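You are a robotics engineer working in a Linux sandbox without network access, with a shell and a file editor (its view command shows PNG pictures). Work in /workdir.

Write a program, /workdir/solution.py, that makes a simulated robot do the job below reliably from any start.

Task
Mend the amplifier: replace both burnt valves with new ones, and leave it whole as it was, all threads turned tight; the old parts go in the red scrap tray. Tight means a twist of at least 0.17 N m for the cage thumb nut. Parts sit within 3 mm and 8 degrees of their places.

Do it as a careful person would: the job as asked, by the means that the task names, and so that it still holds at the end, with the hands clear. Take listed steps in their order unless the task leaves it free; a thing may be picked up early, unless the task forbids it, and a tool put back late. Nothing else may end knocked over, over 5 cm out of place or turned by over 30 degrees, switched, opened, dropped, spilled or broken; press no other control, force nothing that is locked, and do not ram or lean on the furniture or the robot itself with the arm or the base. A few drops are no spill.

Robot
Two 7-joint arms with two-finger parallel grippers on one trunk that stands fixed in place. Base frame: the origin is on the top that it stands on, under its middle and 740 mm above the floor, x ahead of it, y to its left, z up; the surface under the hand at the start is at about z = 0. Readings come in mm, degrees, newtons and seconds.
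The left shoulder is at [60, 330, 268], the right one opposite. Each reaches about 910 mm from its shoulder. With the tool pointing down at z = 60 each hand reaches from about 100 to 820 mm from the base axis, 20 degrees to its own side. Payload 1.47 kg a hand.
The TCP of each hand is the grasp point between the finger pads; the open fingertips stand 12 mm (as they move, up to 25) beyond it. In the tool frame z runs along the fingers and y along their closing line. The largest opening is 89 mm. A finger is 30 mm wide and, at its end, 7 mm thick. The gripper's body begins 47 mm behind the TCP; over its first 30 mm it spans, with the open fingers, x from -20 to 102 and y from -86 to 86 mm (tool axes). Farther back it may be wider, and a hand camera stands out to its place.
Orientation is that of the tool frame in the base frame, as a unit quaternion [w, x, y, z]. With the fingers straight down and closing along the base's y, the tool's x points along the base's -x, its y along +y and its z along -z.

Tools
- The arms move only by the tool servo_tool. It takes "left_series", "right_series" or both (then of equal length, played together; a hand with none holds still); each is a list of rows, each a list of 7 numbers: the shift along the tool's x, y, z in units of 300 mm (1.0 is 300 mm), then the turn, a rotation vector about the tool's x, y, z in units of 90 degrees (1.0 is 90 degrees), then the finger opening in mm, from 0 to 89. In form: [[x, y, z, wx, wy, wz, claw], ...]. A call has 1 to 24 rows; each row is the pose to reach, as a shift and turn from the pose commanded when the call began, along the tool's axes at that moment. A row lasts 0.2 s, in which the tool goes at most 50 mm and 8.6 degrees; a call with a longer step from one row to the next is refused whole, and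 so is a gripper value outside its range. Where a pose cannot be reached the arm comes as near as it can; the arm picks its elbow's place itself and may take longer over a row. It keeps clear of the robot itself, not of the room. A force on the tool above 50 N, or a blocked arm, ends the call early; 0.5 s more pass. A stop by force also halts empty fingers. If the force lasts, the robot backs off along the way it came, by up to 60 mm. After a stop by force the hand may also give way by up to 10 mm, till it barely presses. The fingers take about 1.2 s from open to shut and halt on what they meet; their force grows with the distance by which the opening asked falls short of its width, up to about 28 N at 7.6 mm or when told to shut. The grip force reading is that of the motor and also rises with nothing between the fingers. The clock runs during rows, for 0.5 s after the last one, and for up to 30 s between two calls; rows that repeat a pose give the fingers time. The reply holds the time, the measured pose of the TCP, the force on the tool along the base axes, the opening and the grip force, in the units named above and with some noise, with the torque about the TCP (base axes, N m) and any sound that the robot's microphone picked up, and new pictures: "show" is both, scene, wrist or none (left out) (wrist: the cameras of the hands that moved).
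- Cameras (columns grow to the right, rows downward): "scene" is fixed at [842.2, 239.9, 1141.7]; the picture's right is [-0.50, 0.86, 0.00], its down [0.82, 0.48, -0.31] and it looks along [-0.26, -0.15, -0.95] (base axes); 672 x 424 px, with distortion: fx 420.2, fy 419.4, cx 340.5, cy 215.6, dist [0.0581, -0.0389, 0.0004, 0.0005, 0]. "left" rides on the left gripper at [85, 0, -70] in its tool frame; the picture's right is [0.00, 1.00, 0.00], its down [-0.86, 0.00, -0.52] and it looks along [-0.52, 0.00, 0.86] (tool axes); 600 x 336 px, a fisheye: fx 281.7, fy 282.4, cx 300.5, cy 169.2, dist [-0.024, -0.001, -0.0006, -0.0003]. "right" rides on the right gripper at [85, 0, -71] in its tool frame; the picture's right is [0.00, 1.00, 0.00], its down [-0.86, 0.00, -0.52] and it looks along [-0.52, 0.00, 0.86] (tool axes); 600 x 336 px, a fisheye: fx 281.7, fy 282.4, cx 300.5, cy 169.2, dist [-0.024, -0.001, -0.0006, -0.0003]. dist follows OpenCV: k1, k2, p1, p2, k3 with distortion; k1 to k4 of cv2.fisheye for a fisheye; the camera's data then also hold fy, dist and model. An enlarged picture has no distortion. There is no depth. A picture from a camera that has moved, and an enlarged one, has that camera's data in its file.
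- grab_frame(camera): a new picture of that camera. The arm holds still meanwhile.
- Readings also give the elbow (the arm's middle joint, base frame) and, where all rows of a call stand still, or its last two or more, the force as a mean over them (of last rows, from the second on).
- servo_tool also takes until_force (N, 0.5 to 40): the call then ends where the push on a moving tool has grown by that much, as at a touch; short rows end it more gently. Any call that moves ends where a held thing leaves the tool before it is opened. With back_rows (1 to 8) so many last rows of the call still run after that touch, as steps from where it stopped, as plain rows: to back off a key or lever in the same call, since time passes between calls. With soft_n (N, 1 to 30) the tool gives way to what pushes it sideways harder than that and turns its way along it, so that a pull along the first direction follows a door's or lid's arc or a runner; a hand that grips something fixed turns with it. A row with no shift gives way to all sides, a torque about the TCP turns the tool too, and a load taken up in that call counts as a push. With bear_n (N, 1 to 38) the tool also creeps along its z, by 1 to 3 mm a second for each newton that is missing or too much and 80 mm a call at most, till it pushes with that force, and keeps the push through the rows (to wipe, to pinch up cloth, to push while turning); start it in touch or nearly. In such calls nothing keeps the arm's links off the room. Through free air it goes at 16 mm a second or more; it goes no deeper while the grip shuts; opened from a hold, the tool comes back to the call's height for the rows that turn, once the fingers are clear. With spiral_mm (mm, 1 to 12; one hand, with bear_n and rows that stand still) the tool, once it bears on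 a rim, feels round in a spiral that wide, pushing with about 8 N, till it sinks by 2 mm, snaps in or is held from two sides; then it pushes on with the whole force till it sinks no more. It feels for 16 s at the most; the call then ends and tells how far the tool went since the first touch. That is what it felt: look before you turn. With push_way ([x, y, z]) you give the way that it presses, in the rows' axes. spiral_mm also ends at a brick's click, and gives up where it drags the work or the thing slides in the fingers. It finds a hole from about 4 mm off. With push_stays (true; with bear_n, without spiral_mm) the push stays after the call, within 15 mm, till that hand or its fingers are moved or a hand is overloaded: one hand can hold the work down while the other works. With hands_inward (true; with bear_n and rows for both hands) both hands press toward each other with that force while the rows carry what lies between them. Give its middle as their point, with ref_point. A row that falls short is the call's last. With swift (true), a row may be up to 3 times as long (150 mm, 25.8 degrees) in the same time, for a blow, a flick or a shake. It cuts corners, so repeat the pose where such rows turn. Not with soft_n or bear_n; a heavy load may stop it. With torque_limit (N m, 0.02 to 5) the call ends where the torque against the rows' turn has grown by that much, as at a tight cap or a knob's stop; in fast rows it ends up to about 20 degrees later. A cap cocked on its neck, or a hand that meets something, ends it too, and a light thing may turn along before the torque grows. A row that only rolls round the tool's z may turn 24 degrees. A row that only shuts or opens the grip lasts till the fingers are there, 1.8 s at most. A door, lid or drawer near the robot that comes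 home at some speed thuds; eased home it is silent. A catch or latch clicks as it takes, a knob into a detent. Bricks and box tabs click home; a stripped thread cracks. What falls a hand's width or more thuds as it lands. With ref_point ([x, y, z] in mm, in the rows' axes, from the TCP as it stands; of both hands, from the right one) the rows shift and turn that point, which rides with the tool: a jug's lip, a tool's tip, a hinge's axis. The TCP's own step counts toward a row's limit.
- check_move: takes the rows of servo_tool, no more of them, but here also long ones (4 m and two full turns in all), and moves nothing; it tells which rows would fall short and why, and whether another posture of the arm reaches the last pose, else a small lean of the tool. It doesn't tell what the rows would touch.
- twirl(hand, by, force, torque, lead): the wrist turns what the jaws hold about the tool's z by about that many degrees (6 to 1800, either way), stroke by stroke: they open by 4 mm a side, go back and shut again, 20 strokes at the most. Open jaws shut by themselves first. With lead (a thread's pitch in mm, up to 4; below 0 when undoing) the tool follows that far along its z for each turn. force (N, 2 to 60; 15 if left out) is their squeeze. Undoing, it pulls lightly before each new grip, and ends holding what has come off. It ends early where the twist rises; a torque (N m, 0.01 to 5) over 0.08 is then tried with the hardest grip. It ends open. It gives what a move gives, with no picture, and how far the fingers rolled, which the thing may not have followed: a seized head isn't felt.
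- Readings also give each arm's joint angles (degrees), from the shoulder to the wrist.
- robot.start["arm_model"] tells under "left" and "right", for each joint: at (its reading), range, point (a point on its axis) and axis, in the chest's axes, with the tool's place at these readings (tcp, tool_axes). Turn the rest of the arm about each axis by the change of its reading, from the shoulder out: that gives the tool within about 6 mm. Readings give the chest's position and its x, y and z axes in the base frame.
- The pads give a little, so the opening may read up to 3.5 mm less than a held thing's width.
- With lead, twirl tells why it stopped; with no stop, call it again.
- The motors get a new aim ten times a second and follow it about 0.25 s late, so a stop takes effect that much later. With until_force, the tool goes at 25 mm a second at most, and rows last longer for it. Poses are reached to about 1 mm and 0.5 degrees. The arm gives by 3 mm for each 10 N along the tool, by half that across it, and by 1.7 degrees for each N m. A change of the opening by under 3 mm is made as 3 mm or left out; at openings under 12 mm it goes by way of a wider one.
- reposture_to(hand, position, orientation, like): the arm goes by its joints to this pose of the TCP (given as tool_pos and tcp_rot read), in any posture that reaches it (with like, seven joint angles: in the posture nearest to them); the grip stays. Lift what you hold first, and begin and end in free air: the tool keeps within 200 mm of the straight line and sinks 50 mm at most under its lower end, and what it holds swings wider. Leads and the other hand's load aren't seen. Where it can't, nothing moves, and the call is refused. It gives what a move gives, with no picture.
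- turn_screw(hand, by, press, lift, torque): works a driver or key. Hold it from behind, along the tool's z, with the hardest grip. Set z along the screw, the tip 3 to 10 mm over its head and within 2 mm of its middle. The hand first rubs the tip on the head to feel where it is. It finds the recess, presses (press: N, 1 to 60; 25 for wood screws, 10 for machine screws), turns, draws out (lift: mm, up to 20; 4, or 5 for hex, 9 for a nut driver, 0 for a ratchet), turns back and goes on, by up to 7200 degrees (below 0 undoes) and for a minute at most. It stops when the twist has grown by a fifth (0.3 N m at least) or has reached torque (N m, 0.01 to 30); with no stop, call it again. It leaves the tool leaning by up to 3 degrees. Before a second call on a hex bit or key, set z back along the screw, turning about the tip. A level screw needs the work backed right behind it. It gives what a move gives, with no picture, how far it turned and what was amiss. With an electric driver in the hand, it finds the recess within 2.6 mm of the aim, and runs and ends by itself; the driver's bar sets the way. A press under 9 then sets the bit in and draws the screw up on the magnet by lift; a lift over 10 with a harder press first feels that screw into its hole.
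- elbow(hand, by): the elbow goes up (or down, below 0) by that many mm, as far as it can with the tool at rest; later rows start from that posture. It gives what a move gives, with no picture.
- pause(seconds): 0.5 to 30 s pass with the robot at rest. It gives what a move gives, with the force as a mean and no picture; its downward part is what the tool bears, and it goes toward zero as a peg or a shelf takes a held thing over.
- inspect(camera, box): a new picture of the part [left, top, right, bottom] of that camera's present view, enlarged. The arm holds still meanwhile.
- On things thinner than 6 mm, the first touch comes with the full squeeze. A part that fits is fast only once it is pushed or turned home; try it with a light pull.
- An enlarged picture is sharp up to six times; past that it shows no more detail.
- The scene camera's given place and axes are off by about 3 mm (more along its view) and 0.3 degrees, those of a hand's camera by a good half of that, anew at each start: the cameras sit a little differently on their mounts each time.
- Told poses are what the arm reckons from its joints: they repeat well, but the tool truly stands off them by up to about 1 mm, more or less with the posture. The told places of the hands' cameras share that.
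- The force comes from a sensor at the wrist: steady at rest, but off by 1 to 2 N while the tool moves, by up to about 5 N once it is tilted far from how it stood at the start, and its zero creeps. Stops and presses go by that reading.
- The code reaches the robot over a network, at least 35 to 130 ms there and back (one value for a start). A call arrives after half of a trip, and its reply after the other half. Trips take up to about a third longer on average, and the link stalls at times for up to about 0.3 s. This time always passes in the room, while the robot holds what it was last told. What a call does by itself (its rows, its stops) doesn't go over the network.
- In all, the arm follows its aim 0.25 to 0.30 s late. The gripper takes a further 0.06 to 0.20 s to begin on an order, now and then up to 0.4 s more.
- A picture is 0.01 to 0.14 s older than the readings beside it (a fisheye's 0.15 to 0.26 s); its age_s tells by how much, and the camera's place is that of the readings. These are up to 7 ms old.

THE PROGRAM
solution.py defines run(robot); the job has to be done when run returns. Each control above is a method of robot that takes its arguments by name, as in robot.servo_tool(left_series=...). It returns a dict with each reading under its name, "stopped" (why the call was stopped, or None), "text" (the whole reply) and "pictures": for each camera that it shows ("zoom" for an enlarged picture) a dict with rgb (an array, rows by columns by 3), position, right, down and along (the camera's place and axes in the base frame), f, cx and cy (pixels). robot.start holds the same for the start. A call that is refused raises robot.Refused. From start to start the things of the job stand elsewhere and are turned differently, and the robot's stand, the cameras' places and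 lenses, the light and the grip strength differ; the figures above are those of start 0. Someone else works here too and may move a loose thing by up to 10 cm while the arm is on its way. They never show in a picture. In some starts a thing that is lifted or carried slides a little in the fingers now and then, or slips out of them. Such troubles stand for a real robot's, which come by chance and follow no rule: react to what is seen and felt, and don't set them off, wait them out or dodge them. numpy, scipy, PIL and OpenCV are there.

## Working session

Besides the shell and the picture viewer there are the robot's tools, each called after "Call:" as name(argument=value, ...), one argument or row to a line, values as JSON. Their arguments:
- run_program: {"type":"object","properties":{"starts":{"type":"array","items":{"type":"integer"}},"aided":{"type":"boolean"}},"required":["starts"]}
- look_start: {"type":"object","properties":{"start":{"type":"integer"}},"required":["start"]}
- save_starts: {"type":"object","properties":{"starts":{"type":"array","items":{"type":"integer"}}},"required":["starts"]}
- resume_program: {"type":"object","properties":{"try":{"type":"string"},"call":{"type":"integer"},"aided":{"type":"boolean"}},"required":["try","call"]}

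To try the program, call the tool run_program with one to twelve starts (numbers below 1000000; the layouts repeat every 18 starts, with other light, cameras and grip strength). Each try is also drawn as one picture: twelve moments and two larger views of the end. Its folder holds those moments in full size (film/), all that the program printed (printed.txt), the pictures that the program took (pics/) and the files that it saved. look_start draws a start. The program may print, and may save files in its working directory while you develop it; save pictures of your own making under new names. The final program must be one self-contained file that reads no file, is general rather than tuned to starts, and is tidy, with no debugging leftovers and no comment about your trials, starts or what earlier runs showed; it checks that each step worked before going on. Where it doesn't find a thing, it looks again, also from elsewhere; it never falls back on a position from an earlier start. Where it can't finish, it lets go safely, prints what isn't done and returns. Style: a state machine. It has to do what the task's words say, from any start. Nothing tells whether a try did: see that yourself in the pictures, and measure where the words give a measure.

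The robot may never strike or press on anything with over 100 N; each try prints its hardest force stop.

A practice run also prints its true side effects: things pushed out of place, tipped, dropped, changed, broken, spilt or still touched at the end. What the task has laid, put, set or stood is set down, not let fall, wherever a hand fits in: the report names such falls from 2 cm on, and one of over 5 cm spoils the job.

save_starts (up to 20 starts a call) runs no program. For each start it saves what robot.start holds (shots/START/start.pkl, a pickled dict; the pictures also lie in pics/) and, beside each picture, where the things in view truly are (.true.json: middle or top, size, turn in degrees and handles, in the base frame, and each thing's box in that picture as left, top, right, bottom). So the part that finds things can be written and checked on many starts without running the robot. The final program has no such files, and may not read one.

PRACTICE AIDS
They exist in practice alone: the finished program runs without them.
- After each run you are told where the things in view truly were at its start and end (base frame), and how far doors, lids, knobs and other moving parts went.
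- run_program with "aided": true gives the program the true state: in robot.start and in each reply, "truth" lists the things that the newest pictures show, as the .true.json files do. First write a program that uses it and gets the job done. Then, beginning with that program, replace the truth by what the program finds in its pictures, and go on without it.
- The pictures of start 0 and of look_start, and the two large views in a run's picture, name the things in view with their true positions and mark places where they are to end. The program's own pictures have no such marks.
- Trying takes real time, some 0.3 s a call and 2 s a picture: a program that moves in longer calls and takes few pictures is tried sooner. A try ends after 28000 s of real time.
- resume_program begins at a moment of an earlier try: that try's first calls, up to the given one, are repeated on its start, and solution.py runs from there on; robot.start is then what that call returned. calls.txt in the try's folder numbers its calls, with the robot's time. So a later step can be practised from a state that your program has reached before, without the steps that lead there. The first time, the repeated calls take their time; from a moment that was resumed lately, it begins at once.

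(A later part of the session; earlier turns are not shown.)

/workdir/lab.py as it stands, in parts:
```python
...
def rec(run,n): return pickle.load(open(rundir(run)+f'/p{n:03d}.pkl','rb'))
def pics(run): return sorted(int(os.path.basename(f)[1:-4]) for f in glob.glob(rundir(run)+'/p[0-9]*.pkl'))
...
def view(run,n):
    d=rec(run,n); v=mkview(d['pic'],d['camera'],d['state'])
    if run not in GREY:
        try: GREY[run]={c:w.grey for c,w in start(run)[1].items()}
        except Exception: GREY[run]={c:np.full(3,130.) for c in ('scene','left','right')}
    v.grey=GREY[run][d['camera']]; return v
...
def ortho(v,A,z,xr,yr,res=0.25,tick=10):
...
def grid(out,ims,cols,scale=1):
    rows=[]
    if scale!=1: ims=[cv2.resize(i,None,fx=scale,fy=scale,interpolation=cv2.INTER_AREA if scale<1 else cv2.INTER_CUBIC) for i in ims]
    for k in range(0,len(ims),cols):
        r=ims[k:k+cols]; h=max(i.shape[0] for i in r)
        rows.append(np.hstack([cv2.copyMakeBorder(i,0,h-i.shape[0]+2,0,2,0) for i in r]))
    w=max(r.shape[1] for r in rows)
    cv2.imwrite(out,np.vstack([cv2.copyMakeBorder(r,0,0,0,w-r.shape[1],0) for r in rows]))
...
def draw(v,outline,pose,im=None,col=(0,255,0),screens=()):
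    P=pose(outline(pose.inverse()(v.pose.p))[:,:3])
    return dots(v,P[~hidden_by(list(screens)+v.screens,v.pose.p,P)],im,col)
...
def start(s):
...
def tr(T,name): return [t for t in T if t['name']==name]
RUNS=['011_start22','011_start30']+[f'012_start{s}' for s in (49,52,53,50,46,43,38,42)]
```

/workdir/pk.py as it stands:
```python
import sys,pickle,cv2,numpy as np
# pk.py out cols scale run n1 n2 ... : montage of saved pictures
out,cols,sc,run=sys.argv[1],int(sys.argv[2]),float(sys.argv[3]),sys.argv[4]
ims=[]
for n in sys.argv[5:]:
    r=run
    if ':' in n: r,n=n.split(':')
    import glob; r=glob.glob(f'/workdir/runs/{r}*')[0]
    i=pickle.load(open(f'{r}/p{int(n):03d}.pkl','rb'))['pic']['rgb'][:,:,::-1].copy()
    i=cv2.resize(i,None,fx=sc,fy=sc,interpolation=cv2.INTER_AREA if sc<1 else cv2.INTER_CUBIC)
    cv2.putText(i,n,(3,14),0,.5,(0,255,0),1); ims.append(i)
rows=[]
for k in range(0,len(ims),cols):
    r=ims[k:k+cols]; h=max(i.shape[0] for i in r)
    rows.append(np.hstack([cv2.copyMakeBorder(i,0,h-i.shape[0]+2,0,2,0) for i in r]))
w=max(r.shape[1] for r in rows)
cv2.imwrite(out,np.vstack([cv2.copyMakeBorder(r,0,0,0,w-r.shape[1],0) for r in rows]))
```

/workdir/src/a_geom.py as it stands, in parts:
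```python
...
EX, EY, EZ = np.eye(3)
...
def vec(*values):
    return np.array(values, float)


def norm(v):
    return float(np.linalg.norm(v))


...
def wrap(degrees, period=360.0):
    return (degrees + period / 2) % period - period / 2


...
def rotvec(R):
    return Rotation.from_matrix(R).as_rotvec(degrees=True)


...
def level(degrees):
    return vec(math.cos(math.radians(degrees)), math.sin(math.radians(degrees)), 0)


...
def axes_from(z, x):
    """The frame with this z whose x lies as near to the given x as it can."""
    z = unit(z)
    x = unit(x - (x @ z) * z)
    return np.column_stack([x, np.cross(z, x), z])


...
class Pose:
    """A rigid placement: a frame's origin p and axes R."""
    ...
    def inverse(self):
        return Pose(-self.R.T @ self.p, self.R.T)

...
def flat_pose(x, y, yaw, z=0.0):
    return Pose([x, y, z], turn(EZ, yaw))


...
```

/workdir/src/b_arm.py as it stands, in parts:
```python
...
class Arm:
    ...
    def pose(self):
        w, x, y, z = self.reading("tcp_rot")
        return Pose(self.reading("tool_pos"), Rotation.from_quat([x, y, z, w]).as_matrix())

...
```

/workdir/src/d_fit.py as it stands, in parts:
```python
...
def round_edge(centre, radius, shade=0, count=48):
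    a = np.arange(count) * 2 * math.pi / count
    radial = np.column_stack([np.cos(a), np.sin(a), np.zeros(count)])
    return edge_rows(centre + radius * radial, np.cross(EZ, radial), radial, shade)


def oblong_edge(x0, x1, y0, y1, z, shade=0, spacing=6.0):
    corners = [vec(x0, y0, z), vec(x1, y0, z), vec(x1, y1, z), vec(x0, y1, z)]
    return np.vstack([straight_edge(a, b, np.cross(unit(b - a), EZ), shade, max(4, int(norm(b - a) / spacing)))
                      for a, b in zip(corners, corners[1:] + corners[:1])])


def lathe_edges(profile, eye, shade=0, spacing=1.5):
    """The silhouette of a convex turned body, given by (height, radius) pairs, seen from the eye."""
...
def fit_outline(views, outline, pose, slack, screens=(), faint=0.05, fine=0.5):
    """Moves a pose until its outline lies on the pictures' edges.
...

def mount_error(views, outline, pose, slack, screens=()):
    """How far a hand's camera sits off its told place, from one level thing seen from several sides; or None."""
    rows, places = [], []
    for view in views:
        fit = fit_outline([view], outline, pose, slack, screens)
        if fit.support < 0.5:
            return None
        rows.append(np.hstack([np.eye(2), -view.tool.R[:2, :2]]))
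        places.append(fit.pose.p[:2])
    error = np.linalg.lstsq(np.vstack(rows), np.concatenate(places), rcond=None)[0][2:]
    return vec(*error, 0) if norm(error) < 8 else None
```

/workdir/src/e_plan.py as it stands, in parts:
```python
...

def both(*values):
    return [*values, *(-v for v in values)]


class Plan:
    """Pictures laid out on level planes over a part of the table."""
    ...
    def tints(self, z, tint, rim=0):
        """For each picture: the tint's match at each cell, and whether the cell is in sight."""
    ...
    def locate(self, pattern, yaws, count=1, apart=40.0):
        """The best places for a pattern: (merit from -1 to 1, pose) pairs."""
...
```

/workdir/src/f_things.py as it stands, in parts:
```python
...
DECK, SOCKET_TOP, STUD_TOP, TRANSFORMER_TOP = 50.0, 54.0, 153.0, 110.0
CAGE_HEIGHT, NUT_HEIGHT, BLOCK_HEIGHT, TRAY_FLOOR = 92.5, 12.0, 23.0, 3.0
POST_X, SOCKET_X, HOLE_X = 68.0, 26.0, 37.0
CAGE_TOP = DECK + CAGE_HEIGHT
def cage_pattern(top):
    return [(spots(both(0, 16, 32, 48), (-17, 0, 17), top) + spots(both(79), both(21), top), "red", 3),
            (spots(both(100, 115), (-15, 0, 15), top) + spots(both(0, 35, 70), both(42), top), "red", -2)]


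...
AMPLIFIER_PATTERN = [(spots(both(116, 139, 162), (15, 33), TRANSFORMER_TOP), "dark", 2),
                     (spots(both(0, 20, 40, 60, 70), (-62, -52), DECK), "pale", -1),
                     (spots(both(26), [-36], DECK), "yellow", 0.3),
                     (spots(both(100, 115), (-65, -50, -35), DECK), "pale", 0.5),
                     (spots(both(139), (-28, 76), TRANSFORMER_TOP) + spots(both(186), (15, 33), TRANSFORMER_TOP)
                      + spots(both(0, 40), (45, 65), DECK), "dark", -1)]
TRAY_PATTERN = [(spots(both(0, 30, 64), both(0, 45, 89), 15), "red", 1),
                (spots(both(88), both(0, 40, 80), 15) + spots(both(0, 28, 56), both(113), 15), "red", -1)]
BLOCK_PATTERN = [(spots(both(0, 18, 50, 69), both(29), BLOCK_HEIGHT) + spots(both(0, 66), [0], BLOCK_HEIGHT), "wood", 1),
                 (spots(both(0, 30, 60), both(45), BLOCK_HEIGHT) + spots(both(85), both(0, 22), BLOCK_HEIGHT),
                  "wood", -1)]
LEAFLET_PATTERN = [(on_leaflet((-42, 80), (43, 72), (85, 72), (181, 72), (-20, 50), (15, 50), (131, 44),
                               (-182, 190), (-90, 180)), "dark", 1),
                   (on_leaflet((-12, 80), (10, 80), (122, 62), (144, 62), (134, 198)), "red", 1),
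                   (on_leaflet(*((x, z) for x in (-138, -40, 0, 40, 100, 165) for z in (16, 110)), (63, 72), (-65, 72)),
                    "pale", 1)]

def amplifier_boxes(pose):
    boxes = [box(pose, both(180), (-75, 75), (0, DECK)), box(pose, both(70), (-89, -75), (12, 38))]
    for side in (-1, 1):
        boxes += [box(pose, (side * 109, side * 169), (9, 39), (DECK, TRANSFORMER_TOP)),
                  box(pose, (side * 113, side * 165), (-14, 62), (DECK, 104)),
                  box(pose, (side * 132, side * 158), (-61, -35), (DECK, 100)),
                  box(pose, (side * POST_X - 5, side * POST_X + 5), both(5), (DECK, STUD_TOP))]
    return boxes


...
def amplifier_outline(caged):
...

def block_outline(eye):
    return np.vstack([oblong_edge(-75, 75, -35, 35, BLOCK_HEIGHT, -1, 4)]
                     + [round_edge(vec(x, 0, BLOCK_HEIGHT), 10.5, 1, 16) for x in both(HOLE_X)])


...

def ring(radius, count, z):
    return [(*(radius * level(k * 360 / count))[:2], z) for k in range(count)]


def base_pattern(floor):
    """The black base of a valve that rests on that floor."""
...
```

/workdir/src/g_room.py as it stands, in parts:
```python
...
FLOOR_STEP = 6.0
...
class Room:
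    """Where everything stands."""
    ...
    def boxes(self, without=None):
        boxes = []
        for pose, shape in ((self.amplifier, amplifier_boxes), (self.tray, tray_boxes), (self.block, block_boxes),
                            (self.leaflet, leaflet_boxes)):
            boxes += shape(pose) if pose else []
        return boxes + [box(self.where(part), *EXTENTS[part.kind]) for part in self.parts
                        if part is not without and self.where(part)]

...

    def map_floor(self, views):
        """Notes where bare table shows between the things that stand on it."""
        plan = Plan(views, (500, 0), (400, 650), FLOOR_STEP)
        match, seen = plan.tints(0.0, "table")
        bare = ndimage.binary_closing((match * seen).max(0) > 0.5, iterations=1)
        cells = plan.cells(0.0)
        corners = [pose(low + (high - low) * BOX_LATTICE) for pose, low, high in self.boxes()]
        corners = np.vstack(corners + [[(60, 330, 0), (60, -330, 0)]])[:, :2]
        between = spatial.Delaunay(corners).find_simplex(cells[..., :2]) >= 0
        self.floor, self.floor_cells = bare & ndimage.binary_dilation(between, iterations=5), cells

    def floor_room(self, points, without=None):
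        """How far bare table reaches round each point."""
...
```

View /workdir/v/a.png

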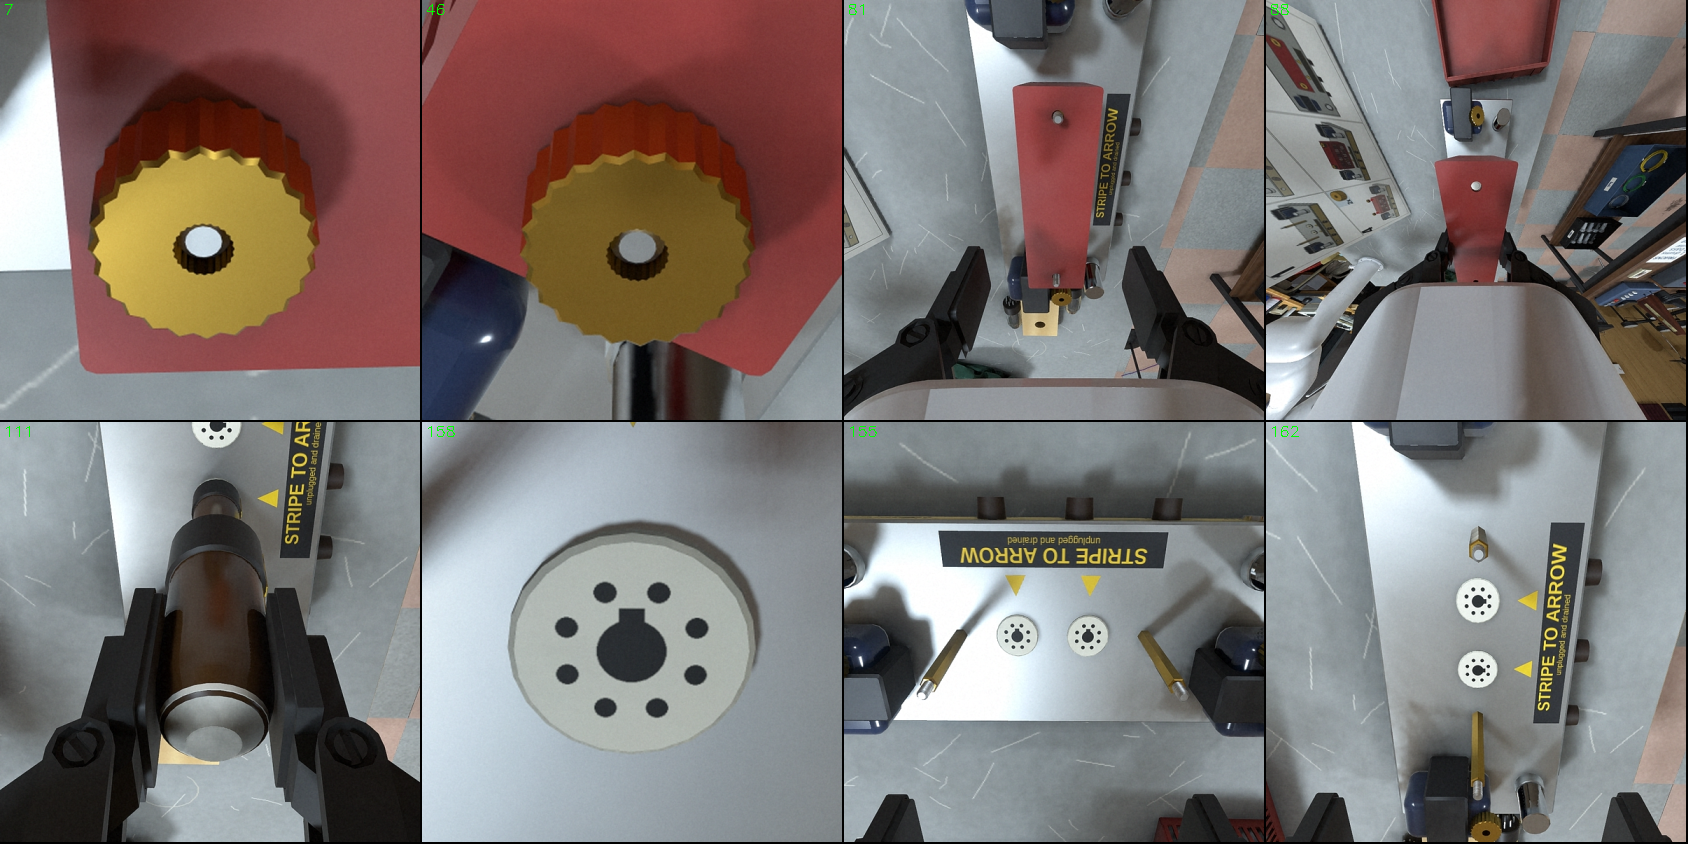

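```bash
cd /workdir; python3 - <<'E'
s=open('src/f_things.py').read()
s=s.replace('''def block_outline(eye):''','''def socket_outline(eye):
    holes = [round_edge(8.73 * level(22.5 + 45 * k), 1.4, 1, 8) for k in range(8)]
    keyed = round_edge(np.zeros(3), 4.3, 1, 32)
    return np.vstack(holes + [keyed[keyed[:, 0] < 3.8]])


def nut_outline(eye):
    """The nut's frame lies in the middle of its lower face."""
    top = np.vstack([round_edge(EZ * NUT_HEIGHT, 12.1, 0, 64), round_edge(EZ * NUT_HEIGHT, 3.3, 0, 24)])
    sides = lathe_edges([(0, 12.1), (NUT_HEIGHT, 12.1)], eye)
    return np.vstack([top, sides[sides[:, 2] < NUT_HEIGHT - 0.1]])


def cage_outline(eye):
    holes = [round_edge(vec(x, 0, CAGE_HEIGHT), 3.7, 0, 24) for x in both(POST_X)]
    return np.vstack(holes + [oblong_edge(-84, 84, -26, 26, CAGE_HEIGHT, 0, 3)])


def block_outline(eye):''')
open('src/f_things.py','w').write(s)
E
cat > t8.py <<'E'
from lab import *
ims=[]
for run in RUNS:
    ns=[n for n in pics(run) if rec(run,n)['camera']=='left']; vs=[view(run,n) for n in ns]
    d,V,T=start(run); c=tr(T,'valve cage')[0]
    t0=time.time()
    A=Plan(list(V.values())+vs[:1],(520,0),(300,560),6.0).locate(AMPLIFIER_PATTERN+cage_pattern(CAGE_TOP),np.arange(0,360,4))[0][1]
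    f=fit_outline(vs[:1],amplifier_outline(True),A,[8,8,0,0,0,5],[])
    print(run,'coarse',(A.p[:2]-c['centre'][:2]).round(1),round(wrap(A.yaw-c['yaw']),1),'fit',(f.pose.p[:2]-c['centre'][:2]).round(1),round(wrap(f.pose.yaw-c['yaw']),1),round(f.support,2),round(f.seen,2),end=' ')
    N=f.pose*Pose((68,0,CAGE_TOP),np.eye(3))
    g=[fit_outline([v],nut_outline,N,[5,5,0,0,0,0],fine=0.5) for v in vs[1:]]
    e=mount_error(vs[1:],nut_outline,N,[5,5,0,0,0,0])
    print('nut',[round(k.support,2) for k in g],'e',None if e is None else e.round(1),(np.mean([k.pose.p for k in g],0)-N.p).round(1),f'{time.time()-t0:.1f}s')
    ims+=[draw(vs[0],amplifier_outline(True),f.pose),draw(vs[1],nut_outline,g[0].pose)]
grid('v/a.png',ims[:12],4,0.7)
run='010_start17'; A=flat_pose(651,166,92)
for n in (155,162):
    v=view(run,n); f=fit_outline([v],amplifier_outline(False),A,[6,6,0,0,0,3]); print(n,f.pose.p,f.pose.yaw,f.support)
    print(Plan([v],(600,150),(200,200),6.0).locate(AMPLIFIER_PATTERN,np.arange(0,360,4),2,80)[0][0])
for n in (155,158,162,165):
    v=view(run,n); f=fit_outline([v],socket_outline,A*flat_pose(26,0,-90,SOCKET_TOP),[3,3,0,0,0,4],fine=0.3); print(n,f.pose.p,f.pose.yaw,f.support)
run='009_start17'
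v=view(run,81); f=fit_outline([v],cage_outline,A*Pose((0,0,DECK),np.eye(3)),[4,4,0,0,0,3]); print(f.pose.p,f.pose.yaw,f.support,f.doubt.round(2)); i1=draw(v,cage_outline,f.pose)
v=view(run,88); H=v.tool*Pose((0,0,85),axes_from(-EZ,EX)); f=fit_outline([v],cage_outline,H,[4,1,3,1,3,1]); print((v.tool.inverse()*f.pose).p,rotvec(H.R.T@f.pose.R),f.support,f.doubt.round(2))
grid('v/b.png',[i1,draw(v,cage_outline,f.pose)],2,1.4)
E
python3 t8.py
```

```text
011_start22 coarse [ 1. -3.] -1.0 fit [0.7 0.1] -0.4 0.8 1.0 nut [0.85, 0.72] e [-0.2 -0.1  0. ] [-0.6 -0.3  0. ] 0.6s
011_start30 coarse [-3. -2.] 2.0 fit [0.6 3.4] 0.2 0.84 1.0 nut [0.87, 0.62] e [0.2 1.4 0. ] [-0.3 -2.2  0. ] 0.5s
012_start49 coarse [1. 3.] 0.0 fit [-1.5  0.2] 0.2 0.79 1.0 nut [0.86, 0.89] e [-0.1 -0.3  0. ] [ 1.1 -0.1  0. ] 0.5s
012_start52 coarse [ 1. -2.] 3.0 fit [1.  3.8] 0.6 0.84 1.0 nut [0.77, 0.9] e [-0.5  2.2  0. ] [-0.2 -2.9  0. ] 0.5s
012_start53 coarse [1. 2.] 4.0 fit [ 1.8 -1.1] -0.4 0.82 1.0 nut [0.78, 0.76] e [-1.  -0.8  0. ] [-1.8  0.9  0. ] 0.5s
012_start50 coarse [-1.  0.] 2.0 fit [-3.8  0.8] 0.3 0.51 0.76 nut [0.83, 0.7] e [-0.6 -0.8  0. ] [ 3.8 -0.1 -0. ] 0.5s
012_start46 coarse [-1. -1.] 0.0 fit [-3.2  2.2] 0.5 0.77 1.0 nut [0.81, 0.6] e [ 1.3 -0.   0. ] [ 1.9 -1.8  0. ] 0.5s
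012_start43 coarse [1. 1.] 1.0 fit [0.3 0.9] 0.2 0.79 1.0 nut [0.72, 0.88] e [-0.8  0.9  0. ] [-0.8 -1.8 -0. ] 0.5s
012_start38 coarse [0. 3.] -2.0 fit [ 0.2 -1. ] 0.3 0.75 1.0 nut [0.79, 0.64] e [ 1.  -1.6  0. ] [-0.2 -0.1 -0. ] 0.5s
012_start42 coarse [1. 2.] -2.0 fit [-1.5 -1.2] -0.0 0.82 1.0 nut [0.83, 0.88] e [ 1.5 -0.9  0. ] [0.6 0.8 0. ] 0.5s
155 [6.48664637e+02 1.66772091e+02 2.29625609e-08] 91.55199958035377 0.603448275862069
0.4763360619544983
162 [6.51630547e+02 1.63342927e+02 1.27000198e-08] 91.50079390638551 0.6141304347826086
0.5440259575843811
155 [648.16031852 192.40846716  54.        ] 2.4683147031312687 1.0
158 [648.99407762 192.49932311  54.00000005] 1.572819891027845 0.9230769230769231
162 [651.13642194 189.00181616  53.99999999] 1.7568671005780079 1.0
165 [648.90353456 192.284121    54.        ] 3.1027381715133466 0.0989010989010989
[652.21905186 163.12799183  49.99999999] 91.65677210614473 0.6649484536082474 [0.18 0.12 0.   0.   0.   0.13]
[-3.17714901  0.1146518  88.43787645] [ 0.19737703 -0.17521338 -0.28833434] 0.8928571428571429 [0.38 1.47 0.25 1.   0.19 0.15]
```

View /workdir/v/a.png

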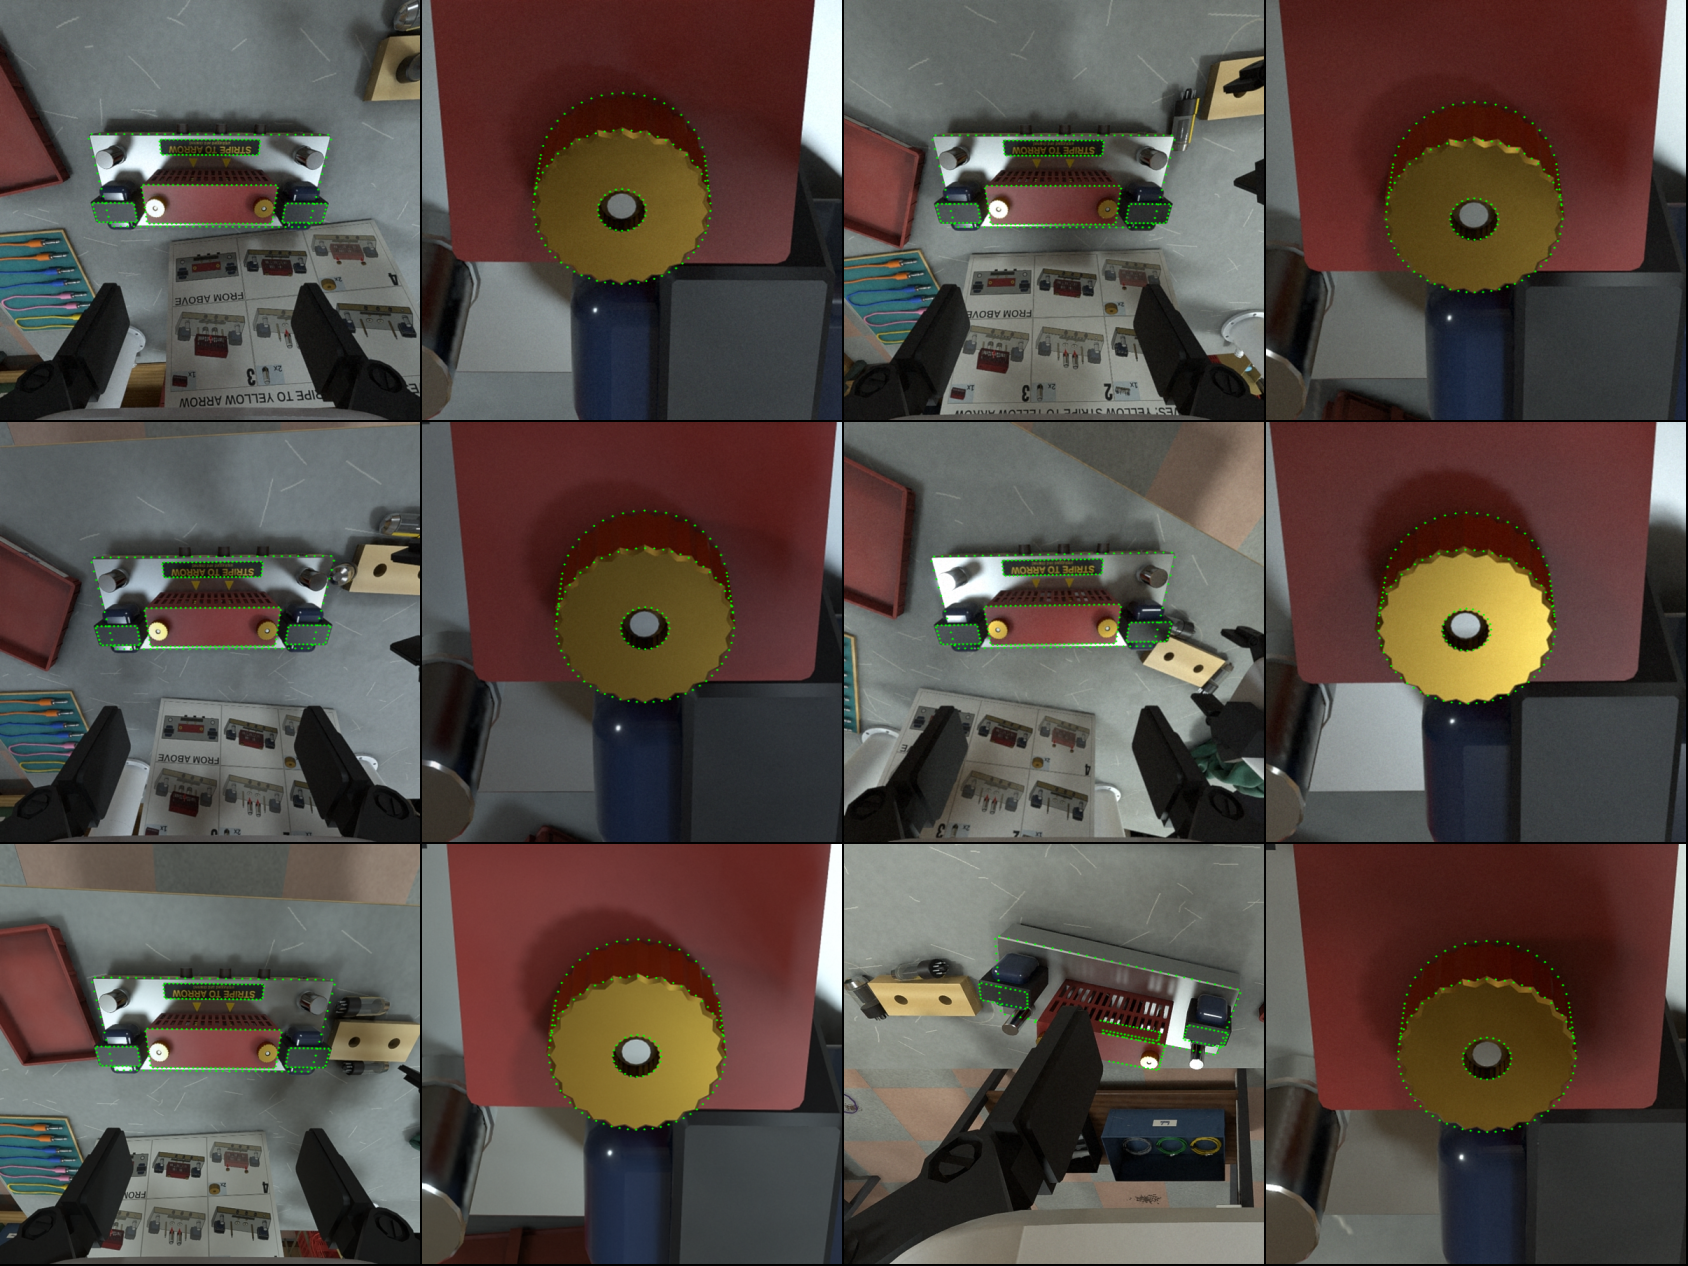

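View /workdir/v/b.png

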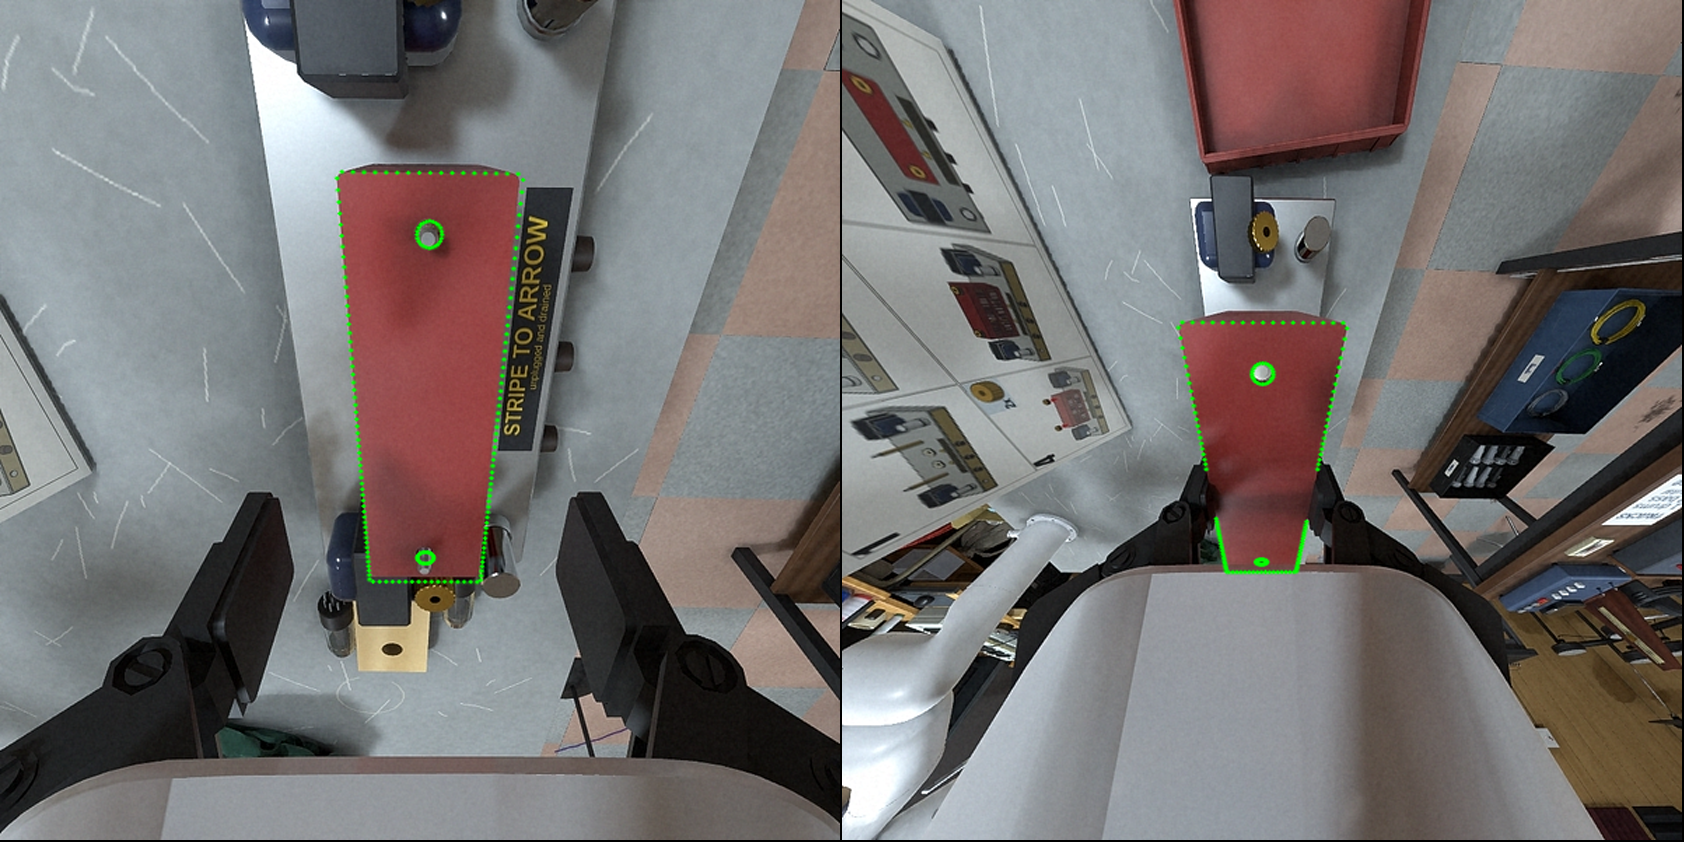

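```bash
cd /workdir; python3 - <<'E'
import pickle
m=pickle.load(open('shots/0/start.pkl','rb'))['arm_model']
print(m['left']['range'],m['right']['range'])
E
python3 pk.py v/a.png 4 0.7 007_start11 5 8 11 009_start17:34 010_start17:130 010_start17:152 010_start17:115 010_start17:118; grep -n "stopped\|Stopped\|stop" runs/010_start17/printed.txt | head -5; ls runs/012_start42; head -30 runs/012_start42/trace.txt; head -5 runs/012_start42/calls.txt
```

```text
[[-175.0, 175.0], [-116.0, 118.0], [-175.0, 175.0], [-3.0, 181.0], [-175.0, 175.0], [-95.0, 178.0], [-175.0, 175.0]] [[-175.0, 175.0], [-116.0, 118.0], [-175.0, 175.0], [-3.0, 181.0], [-175.0, 175.0], [-95.0, 178.0], [-175.0, 175.0]]
30:#123 t=207.0 (+2.2 real 5.8) servo_ l[9] [650.8, 522.2, 52.4] F[0.8, -0.2, 0.6] T[0.0, 0.05, -0.02] op 28.3/28.5 j7 -134.3 stopped in row 8 (left hand): the force on the tool changed by as much as was asked; the commanded pose now lies on the row's line, as far along as the tool got
57:#147 t=229.7 (+1.2 real 3.3) servo_ l[9] [661.4, 442.0, 75.1] F[0.3, -0.1, -0.2] T[0.0, 0.06, -0.01] op 28.8/27.7 j7 -132.9 stopped in row 3 (left hand): the force on the tool changed by as much as was asked; the commanded pose now lies on the row's line, as far along as the tool got
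calls.txt
film
film.png
p002.pkl
p004.pkl
p006.pkl
p008.pkl
p010.pkl
p012.pkl
p014.pkl
p016.pkl
p017.pkl
pics
printed.txt
solution.py
start.pkl
trace.txt
#1 t=2.3 (4r) servo_ r[8] [591.8, -218.3, 310.2] F[-0.1, 0.1, -0.2] T[-0.01, -0.01, 0.0] op 88.9/0.1 j7 -93.5
#2 t=2.3 (1r) inspec right
#3 t=4.1 (3r) servo_ r[5] [592.7, -303.3, 212.6] F[0.1, 0.3, -0.1] T[-0.04, 0.01, 0.0] op 88.9/0.0 j7 -75.0
#4 t=4.1 (1r) inspec right
#5 t=7.0 (4r) servo_ r[9] [591.6, -285.1, 212.6] F[0.4, 0.2, -0.1] T[-0.02, 0.05, 0.0] op 88.9/0.1 j7 59.6
#6 t=7.0 (2r) inspec right
#7 t=9.9 (4r) servo_ r[10] [597.6, -229.2, 212.3] F[0.2, 0.1, -0.2] T[-0.02, 0.02, 0.0] op 88.9/0.1 j7 -66.7
#8 t=9.9 (1r) inspec right
#9 t=12.8 (4r) servo_ r[10] [597.3, -211.1, 212.0] F[0.2, 0.2, 0.1] T[-0.03, 0.02, 0.0] op 88.9/0.1 j7 66.2
#10 t=12.8 (1r) inspec right
#11 t=16.1 (6r) servo_ l[12] [595.1, 66.0, 343.1] F[0.1, -0.1, 0.0] T[0.02, 0.02, -0.01] op 88.9/0.1 j7 27.4
#12 t=16.1 (1r) inspec left
#13 t=18.3 (4r) servo_ l[7] [568.3, 141.3, 214.4] F[0.0, -0.1, 0.4] T[0.02, 0.01, -0.02] op 88.9/0.0 j7 -65.0
#14 t=18.3 (1r) inspec left
#15 t=21.4 (5r) servo_ l[11] [571.0, 120.9, 213.7] F[0.2, 0.2, 0.0] T[-0.02, 0.03, -0.01] op 88.9/0.0 j7 110.6
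#16 t=21.4 (1r) inspec left
#17 t=21.4 (1r) inspec scene
1 2.3 s servo_tool
2 2.4 s inspect
3 4.1 s servo_tool
4 4.5 s inspect
5 7.0 s servo_tool
```

View /workdir/v/a.png

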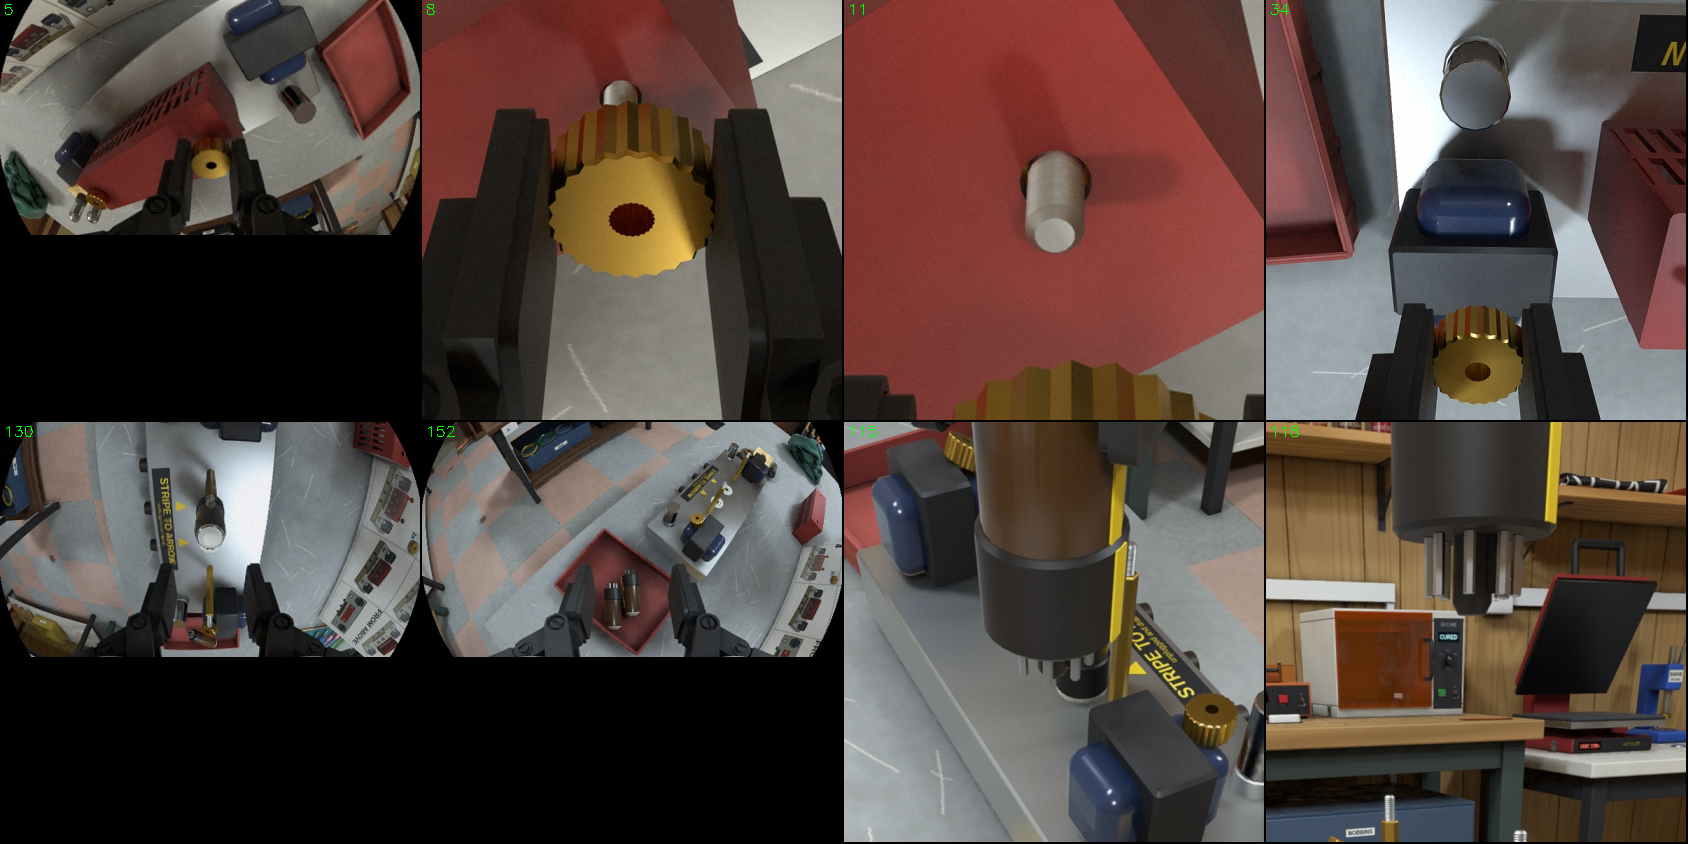

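```bash
cd /workdir; python3 - <<'E'
s=open('src/f_things.py').read()
s=s.replace('''def cage_outline(eye):''','''def stud_outline(eye):
    """The stud's frame is that of a nut that sits on it."""
    top = STUD_TOP - CAGE_TOP
    sides = lathe_edges([(0, 3), (top - 1.5, 3), (top, 2)], eye, 0, 0.6)
    return np.vstack([round_edge(EZ * top, 2, 0, 24), sides[(sides[:, 2] > 1) & (sides[:, 2] < top - 0.1)]])


def cage_outline(eye):''')
s=s.replace('''def amplifier_boxes(pose):''','''def nut_pattern(floor):
    top = floor + NUT_HEIGHT
    return [(ring(8, 8, top), "yellow", 1), (ring(24, 12, top), "yellow", -1)]


def amplifier_boxes(pose):''')
s=s.replace('''def ring(radius, count, z):
    return [(*(radius * level(k * 360 / count))[:2], z) for k in range(count)]


''','')
open('src/f_things.py','w').write(s)
s=open('src/e_plan.py').read()
s=s.replace('''def both(*values):''','''def ring(radius, count, z):
    return [(*(radius * level(k * 360 / count))[:2], z) for k in range(count)]


def both(*values):''')
open('src/e_plan.py','w').write(s)
s=open('src/d_fit.py').read()
i=s.index('def mount_error')
s=s[:i]+'''def mount_error(views, outline, pose, slack, height, screens=()):
    """How far a hand's camera sits off its told place, from a level outline at that height seen from several sides."""
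    rows, places = [np.hstack([np.zeros((3, 2)), 0.05 * np.eye(3)])], [np.zeros(3)]
    for view in views:
        fit = fit_outline([view], outline, pose, slack, screens)
        if fit.support < 0.45:
            return None
        ray = fit.pose(EZ * height) - view.pose.p
        rows.append(np.hstack([np.eye(2), np.outer(ray[:2] / ray[2], view.tool.R[2]) - view.tool.R[:2]]))
        places.append(fit.pose.p[:2])
    error = np.linalg.lstsq(np.vstack(rows), np.concatenate(places), rcond=None)[0][2:]
    return error if norm(error) < 9 else None


'''
open('src/d_fit.py','w').write(s)

s=open('src/g_room.py').read()
s=s.replace('''    def map_floor(self, views):
        """Notes where bare table shows between the things that stand on it."""
        plan = Plan(views, (500, 0), (400, 650), FLOOR_STEP)
        match, seen = plan.tints(0.0, "table")
        bare = ndimage.binary_closing((match * seen).max(0) > 0.5, iterations=1)
''','''    def furnish(self, views):
        """Finds the amplifier, the tray, the valve block and the leaflet. Tells whether all were found."""
        plan, caged = Plan(views, (520, 0), (320, 600), 6.0), self.cage.state in ("fitted", "mended")
        amplifier = AMPLIFIER_PATTERN + (cage_pattern(CAGE_TOP) if caged else [])
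        self.leaflet = Plan(views, (300, 0), (220, 450), 6.0).locate(LEAFLET_PATTERN, np.arange(40, 140, 3))[0][1]
        for name, pattern, yaws, outline in (("amplifier", amplifier, 360, amplifier_outline(caged)),
                                             ("tray", TRAY_PATTERN, 180, tray_outline),
                                             ("block", BLOCK_PATTERN, 180, block_outline)):
            fits = [max((fit_outline([view], outline, pose, [9, 9, 0, 0, 0, 5], fine=1.0) for view in views[-4:]),
                        key=lambda fit: fit.support * fit.seen)
                    for merit, pose in plan.locate(pattern, np.arange(0, yaws, 4), 2, 100) if merit > 0.2]
            fits = [fit for fit in fits if fit.support * fit.seen > 0.4]
            if not fits:
                return False
            setattr(self, name, fits[0].pose)
        return True

    def map_floor(self, views):
        """Notes where bare table shows between the things that stand on it."""
        plan = Plan(views, (500, 0), (400, 650), FLOOR_STEP, self.boxes())
        match, seen = plan.tints(0.0, "table")
        bare = ndimage.binary_closing((match * seen).sum(0) > 0.4 * seen.sum(0), iterations=1)
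''')
open('src/g_room.py','w').write(s)
E
cat > t9.py <<'E'
from lab import *
ims=[]
for run in RUNS:
    ns=pics(run); d,V,T=start(run)
    vs=list(V.values())+[view(run,ns[k]) for k in (0,-4,-1)]
    room=Room(); t0=time.time(); ok=room.furnish(vs); print(run,ok,end=' ')
    if not ok: print(); continue
    c=tr(T,'valve cage')[0]; t=tr(T,'red scrap tray')[0]
    room.map_floor(vs)
    print((room.amplifier.p[:2]-c['centre'][:2]).round(),(room.tray.p[:2]-t['top'][:2]).round(),round(wrap(room.tray.yaw-t['yaw'],180)),f'{time.time()-t0:.1f}s')
    r=room.floor_room(room.floor_cells)
    im=cv2.applyColorMap(np.clip(r*2.5,0,255).astype(np.uint8),cv2.COLORMAP_JET); im[r==0]=0
    ims.append(cv2.resize(im,None,fx=2,fy=2,interpolation=cv2.INTER_NEAREST))
grid('v/a.png',ims,4)
E
python3 t9.py
```

```text
011_start22 True [1. 0.] [ 9. -7.] 1 1.4s
011_start30 True [1. 3.] [-5. -3.] 0 1.4s
012_start49 True [-2.  0.] [-5. -1.] 0 1.4s
012_start52 True [1. 4.] [ 14. -11.] 0 1.4s
012_start53 True [ 2. -1.] [-9. -4.] 0 1.3s
012_start50 True [-0.  1.] [-12.  -2.] 0 1.2s
012_start46 True [-3.  2.] [-5. -4.] 0 1.4s
012_start43 True [0. 1.] [-3. -6.] 0 1.2s
012_start38 True [ 0. -1.] [-5. -1.] 0 1.2s
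012_start42 True [-2. -1.] [-5. -2.] 0 1.3s
```

View /workdir/v/a.png

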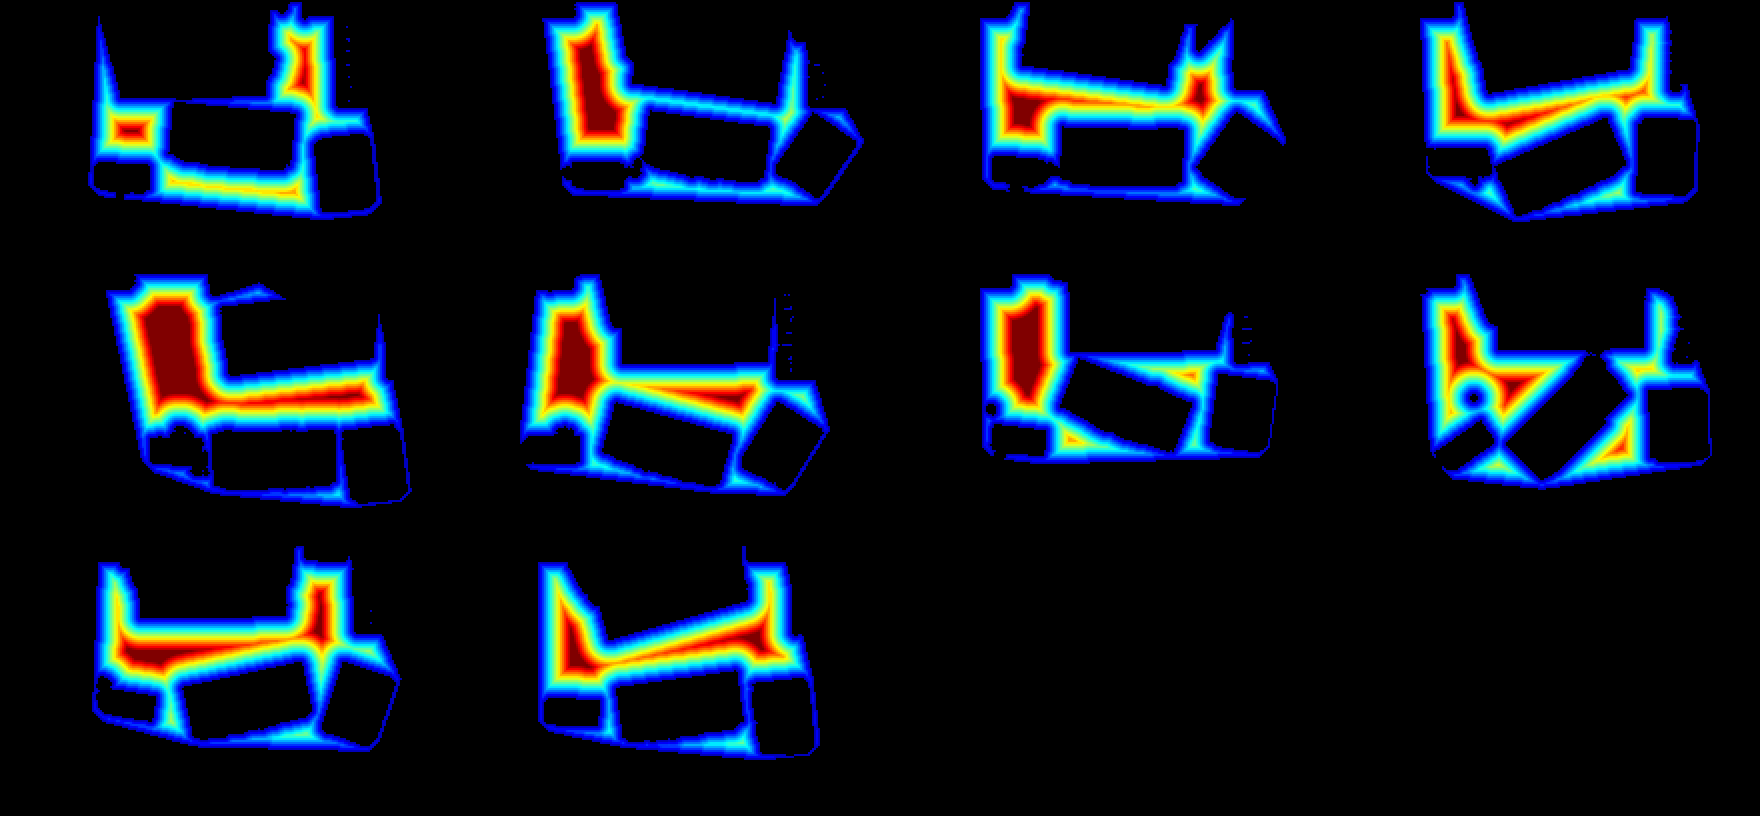

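```bash
cd /workdir; cat > t10.py <<'E'
from lab import *
ims=[]
for run,n in (('010_start17',152),('010_start17',128)):
    v=view(run,n); T=flat_pose(674,464,98); ims.append(ortho(v,T,30,(-100,100),(-125,125),0.5))
for s in (0,12,17,2):
    d,V,Tr=start(s); t=tr(Tr,'red scrap tray')[0]; T=flat_pose(*t['top'][:2],t['yaw']); ims.append(ortho(V['scene'],T,30,(-100,100),(-125,125),0.5))
for run in ('012_start49','012_start53'):
    t=tr(start(run)[2],'red scrap tray')[0]; T=flat_pose(*t['top'][:2],t['yaw']); ims.append(ortho(view(run,pics(run)[-4]),T,30,(-100,100),(-125,125),0.5))
grid('v/a.png',ims,4)
E
python3 t10.py
```

```text
(no output)
```

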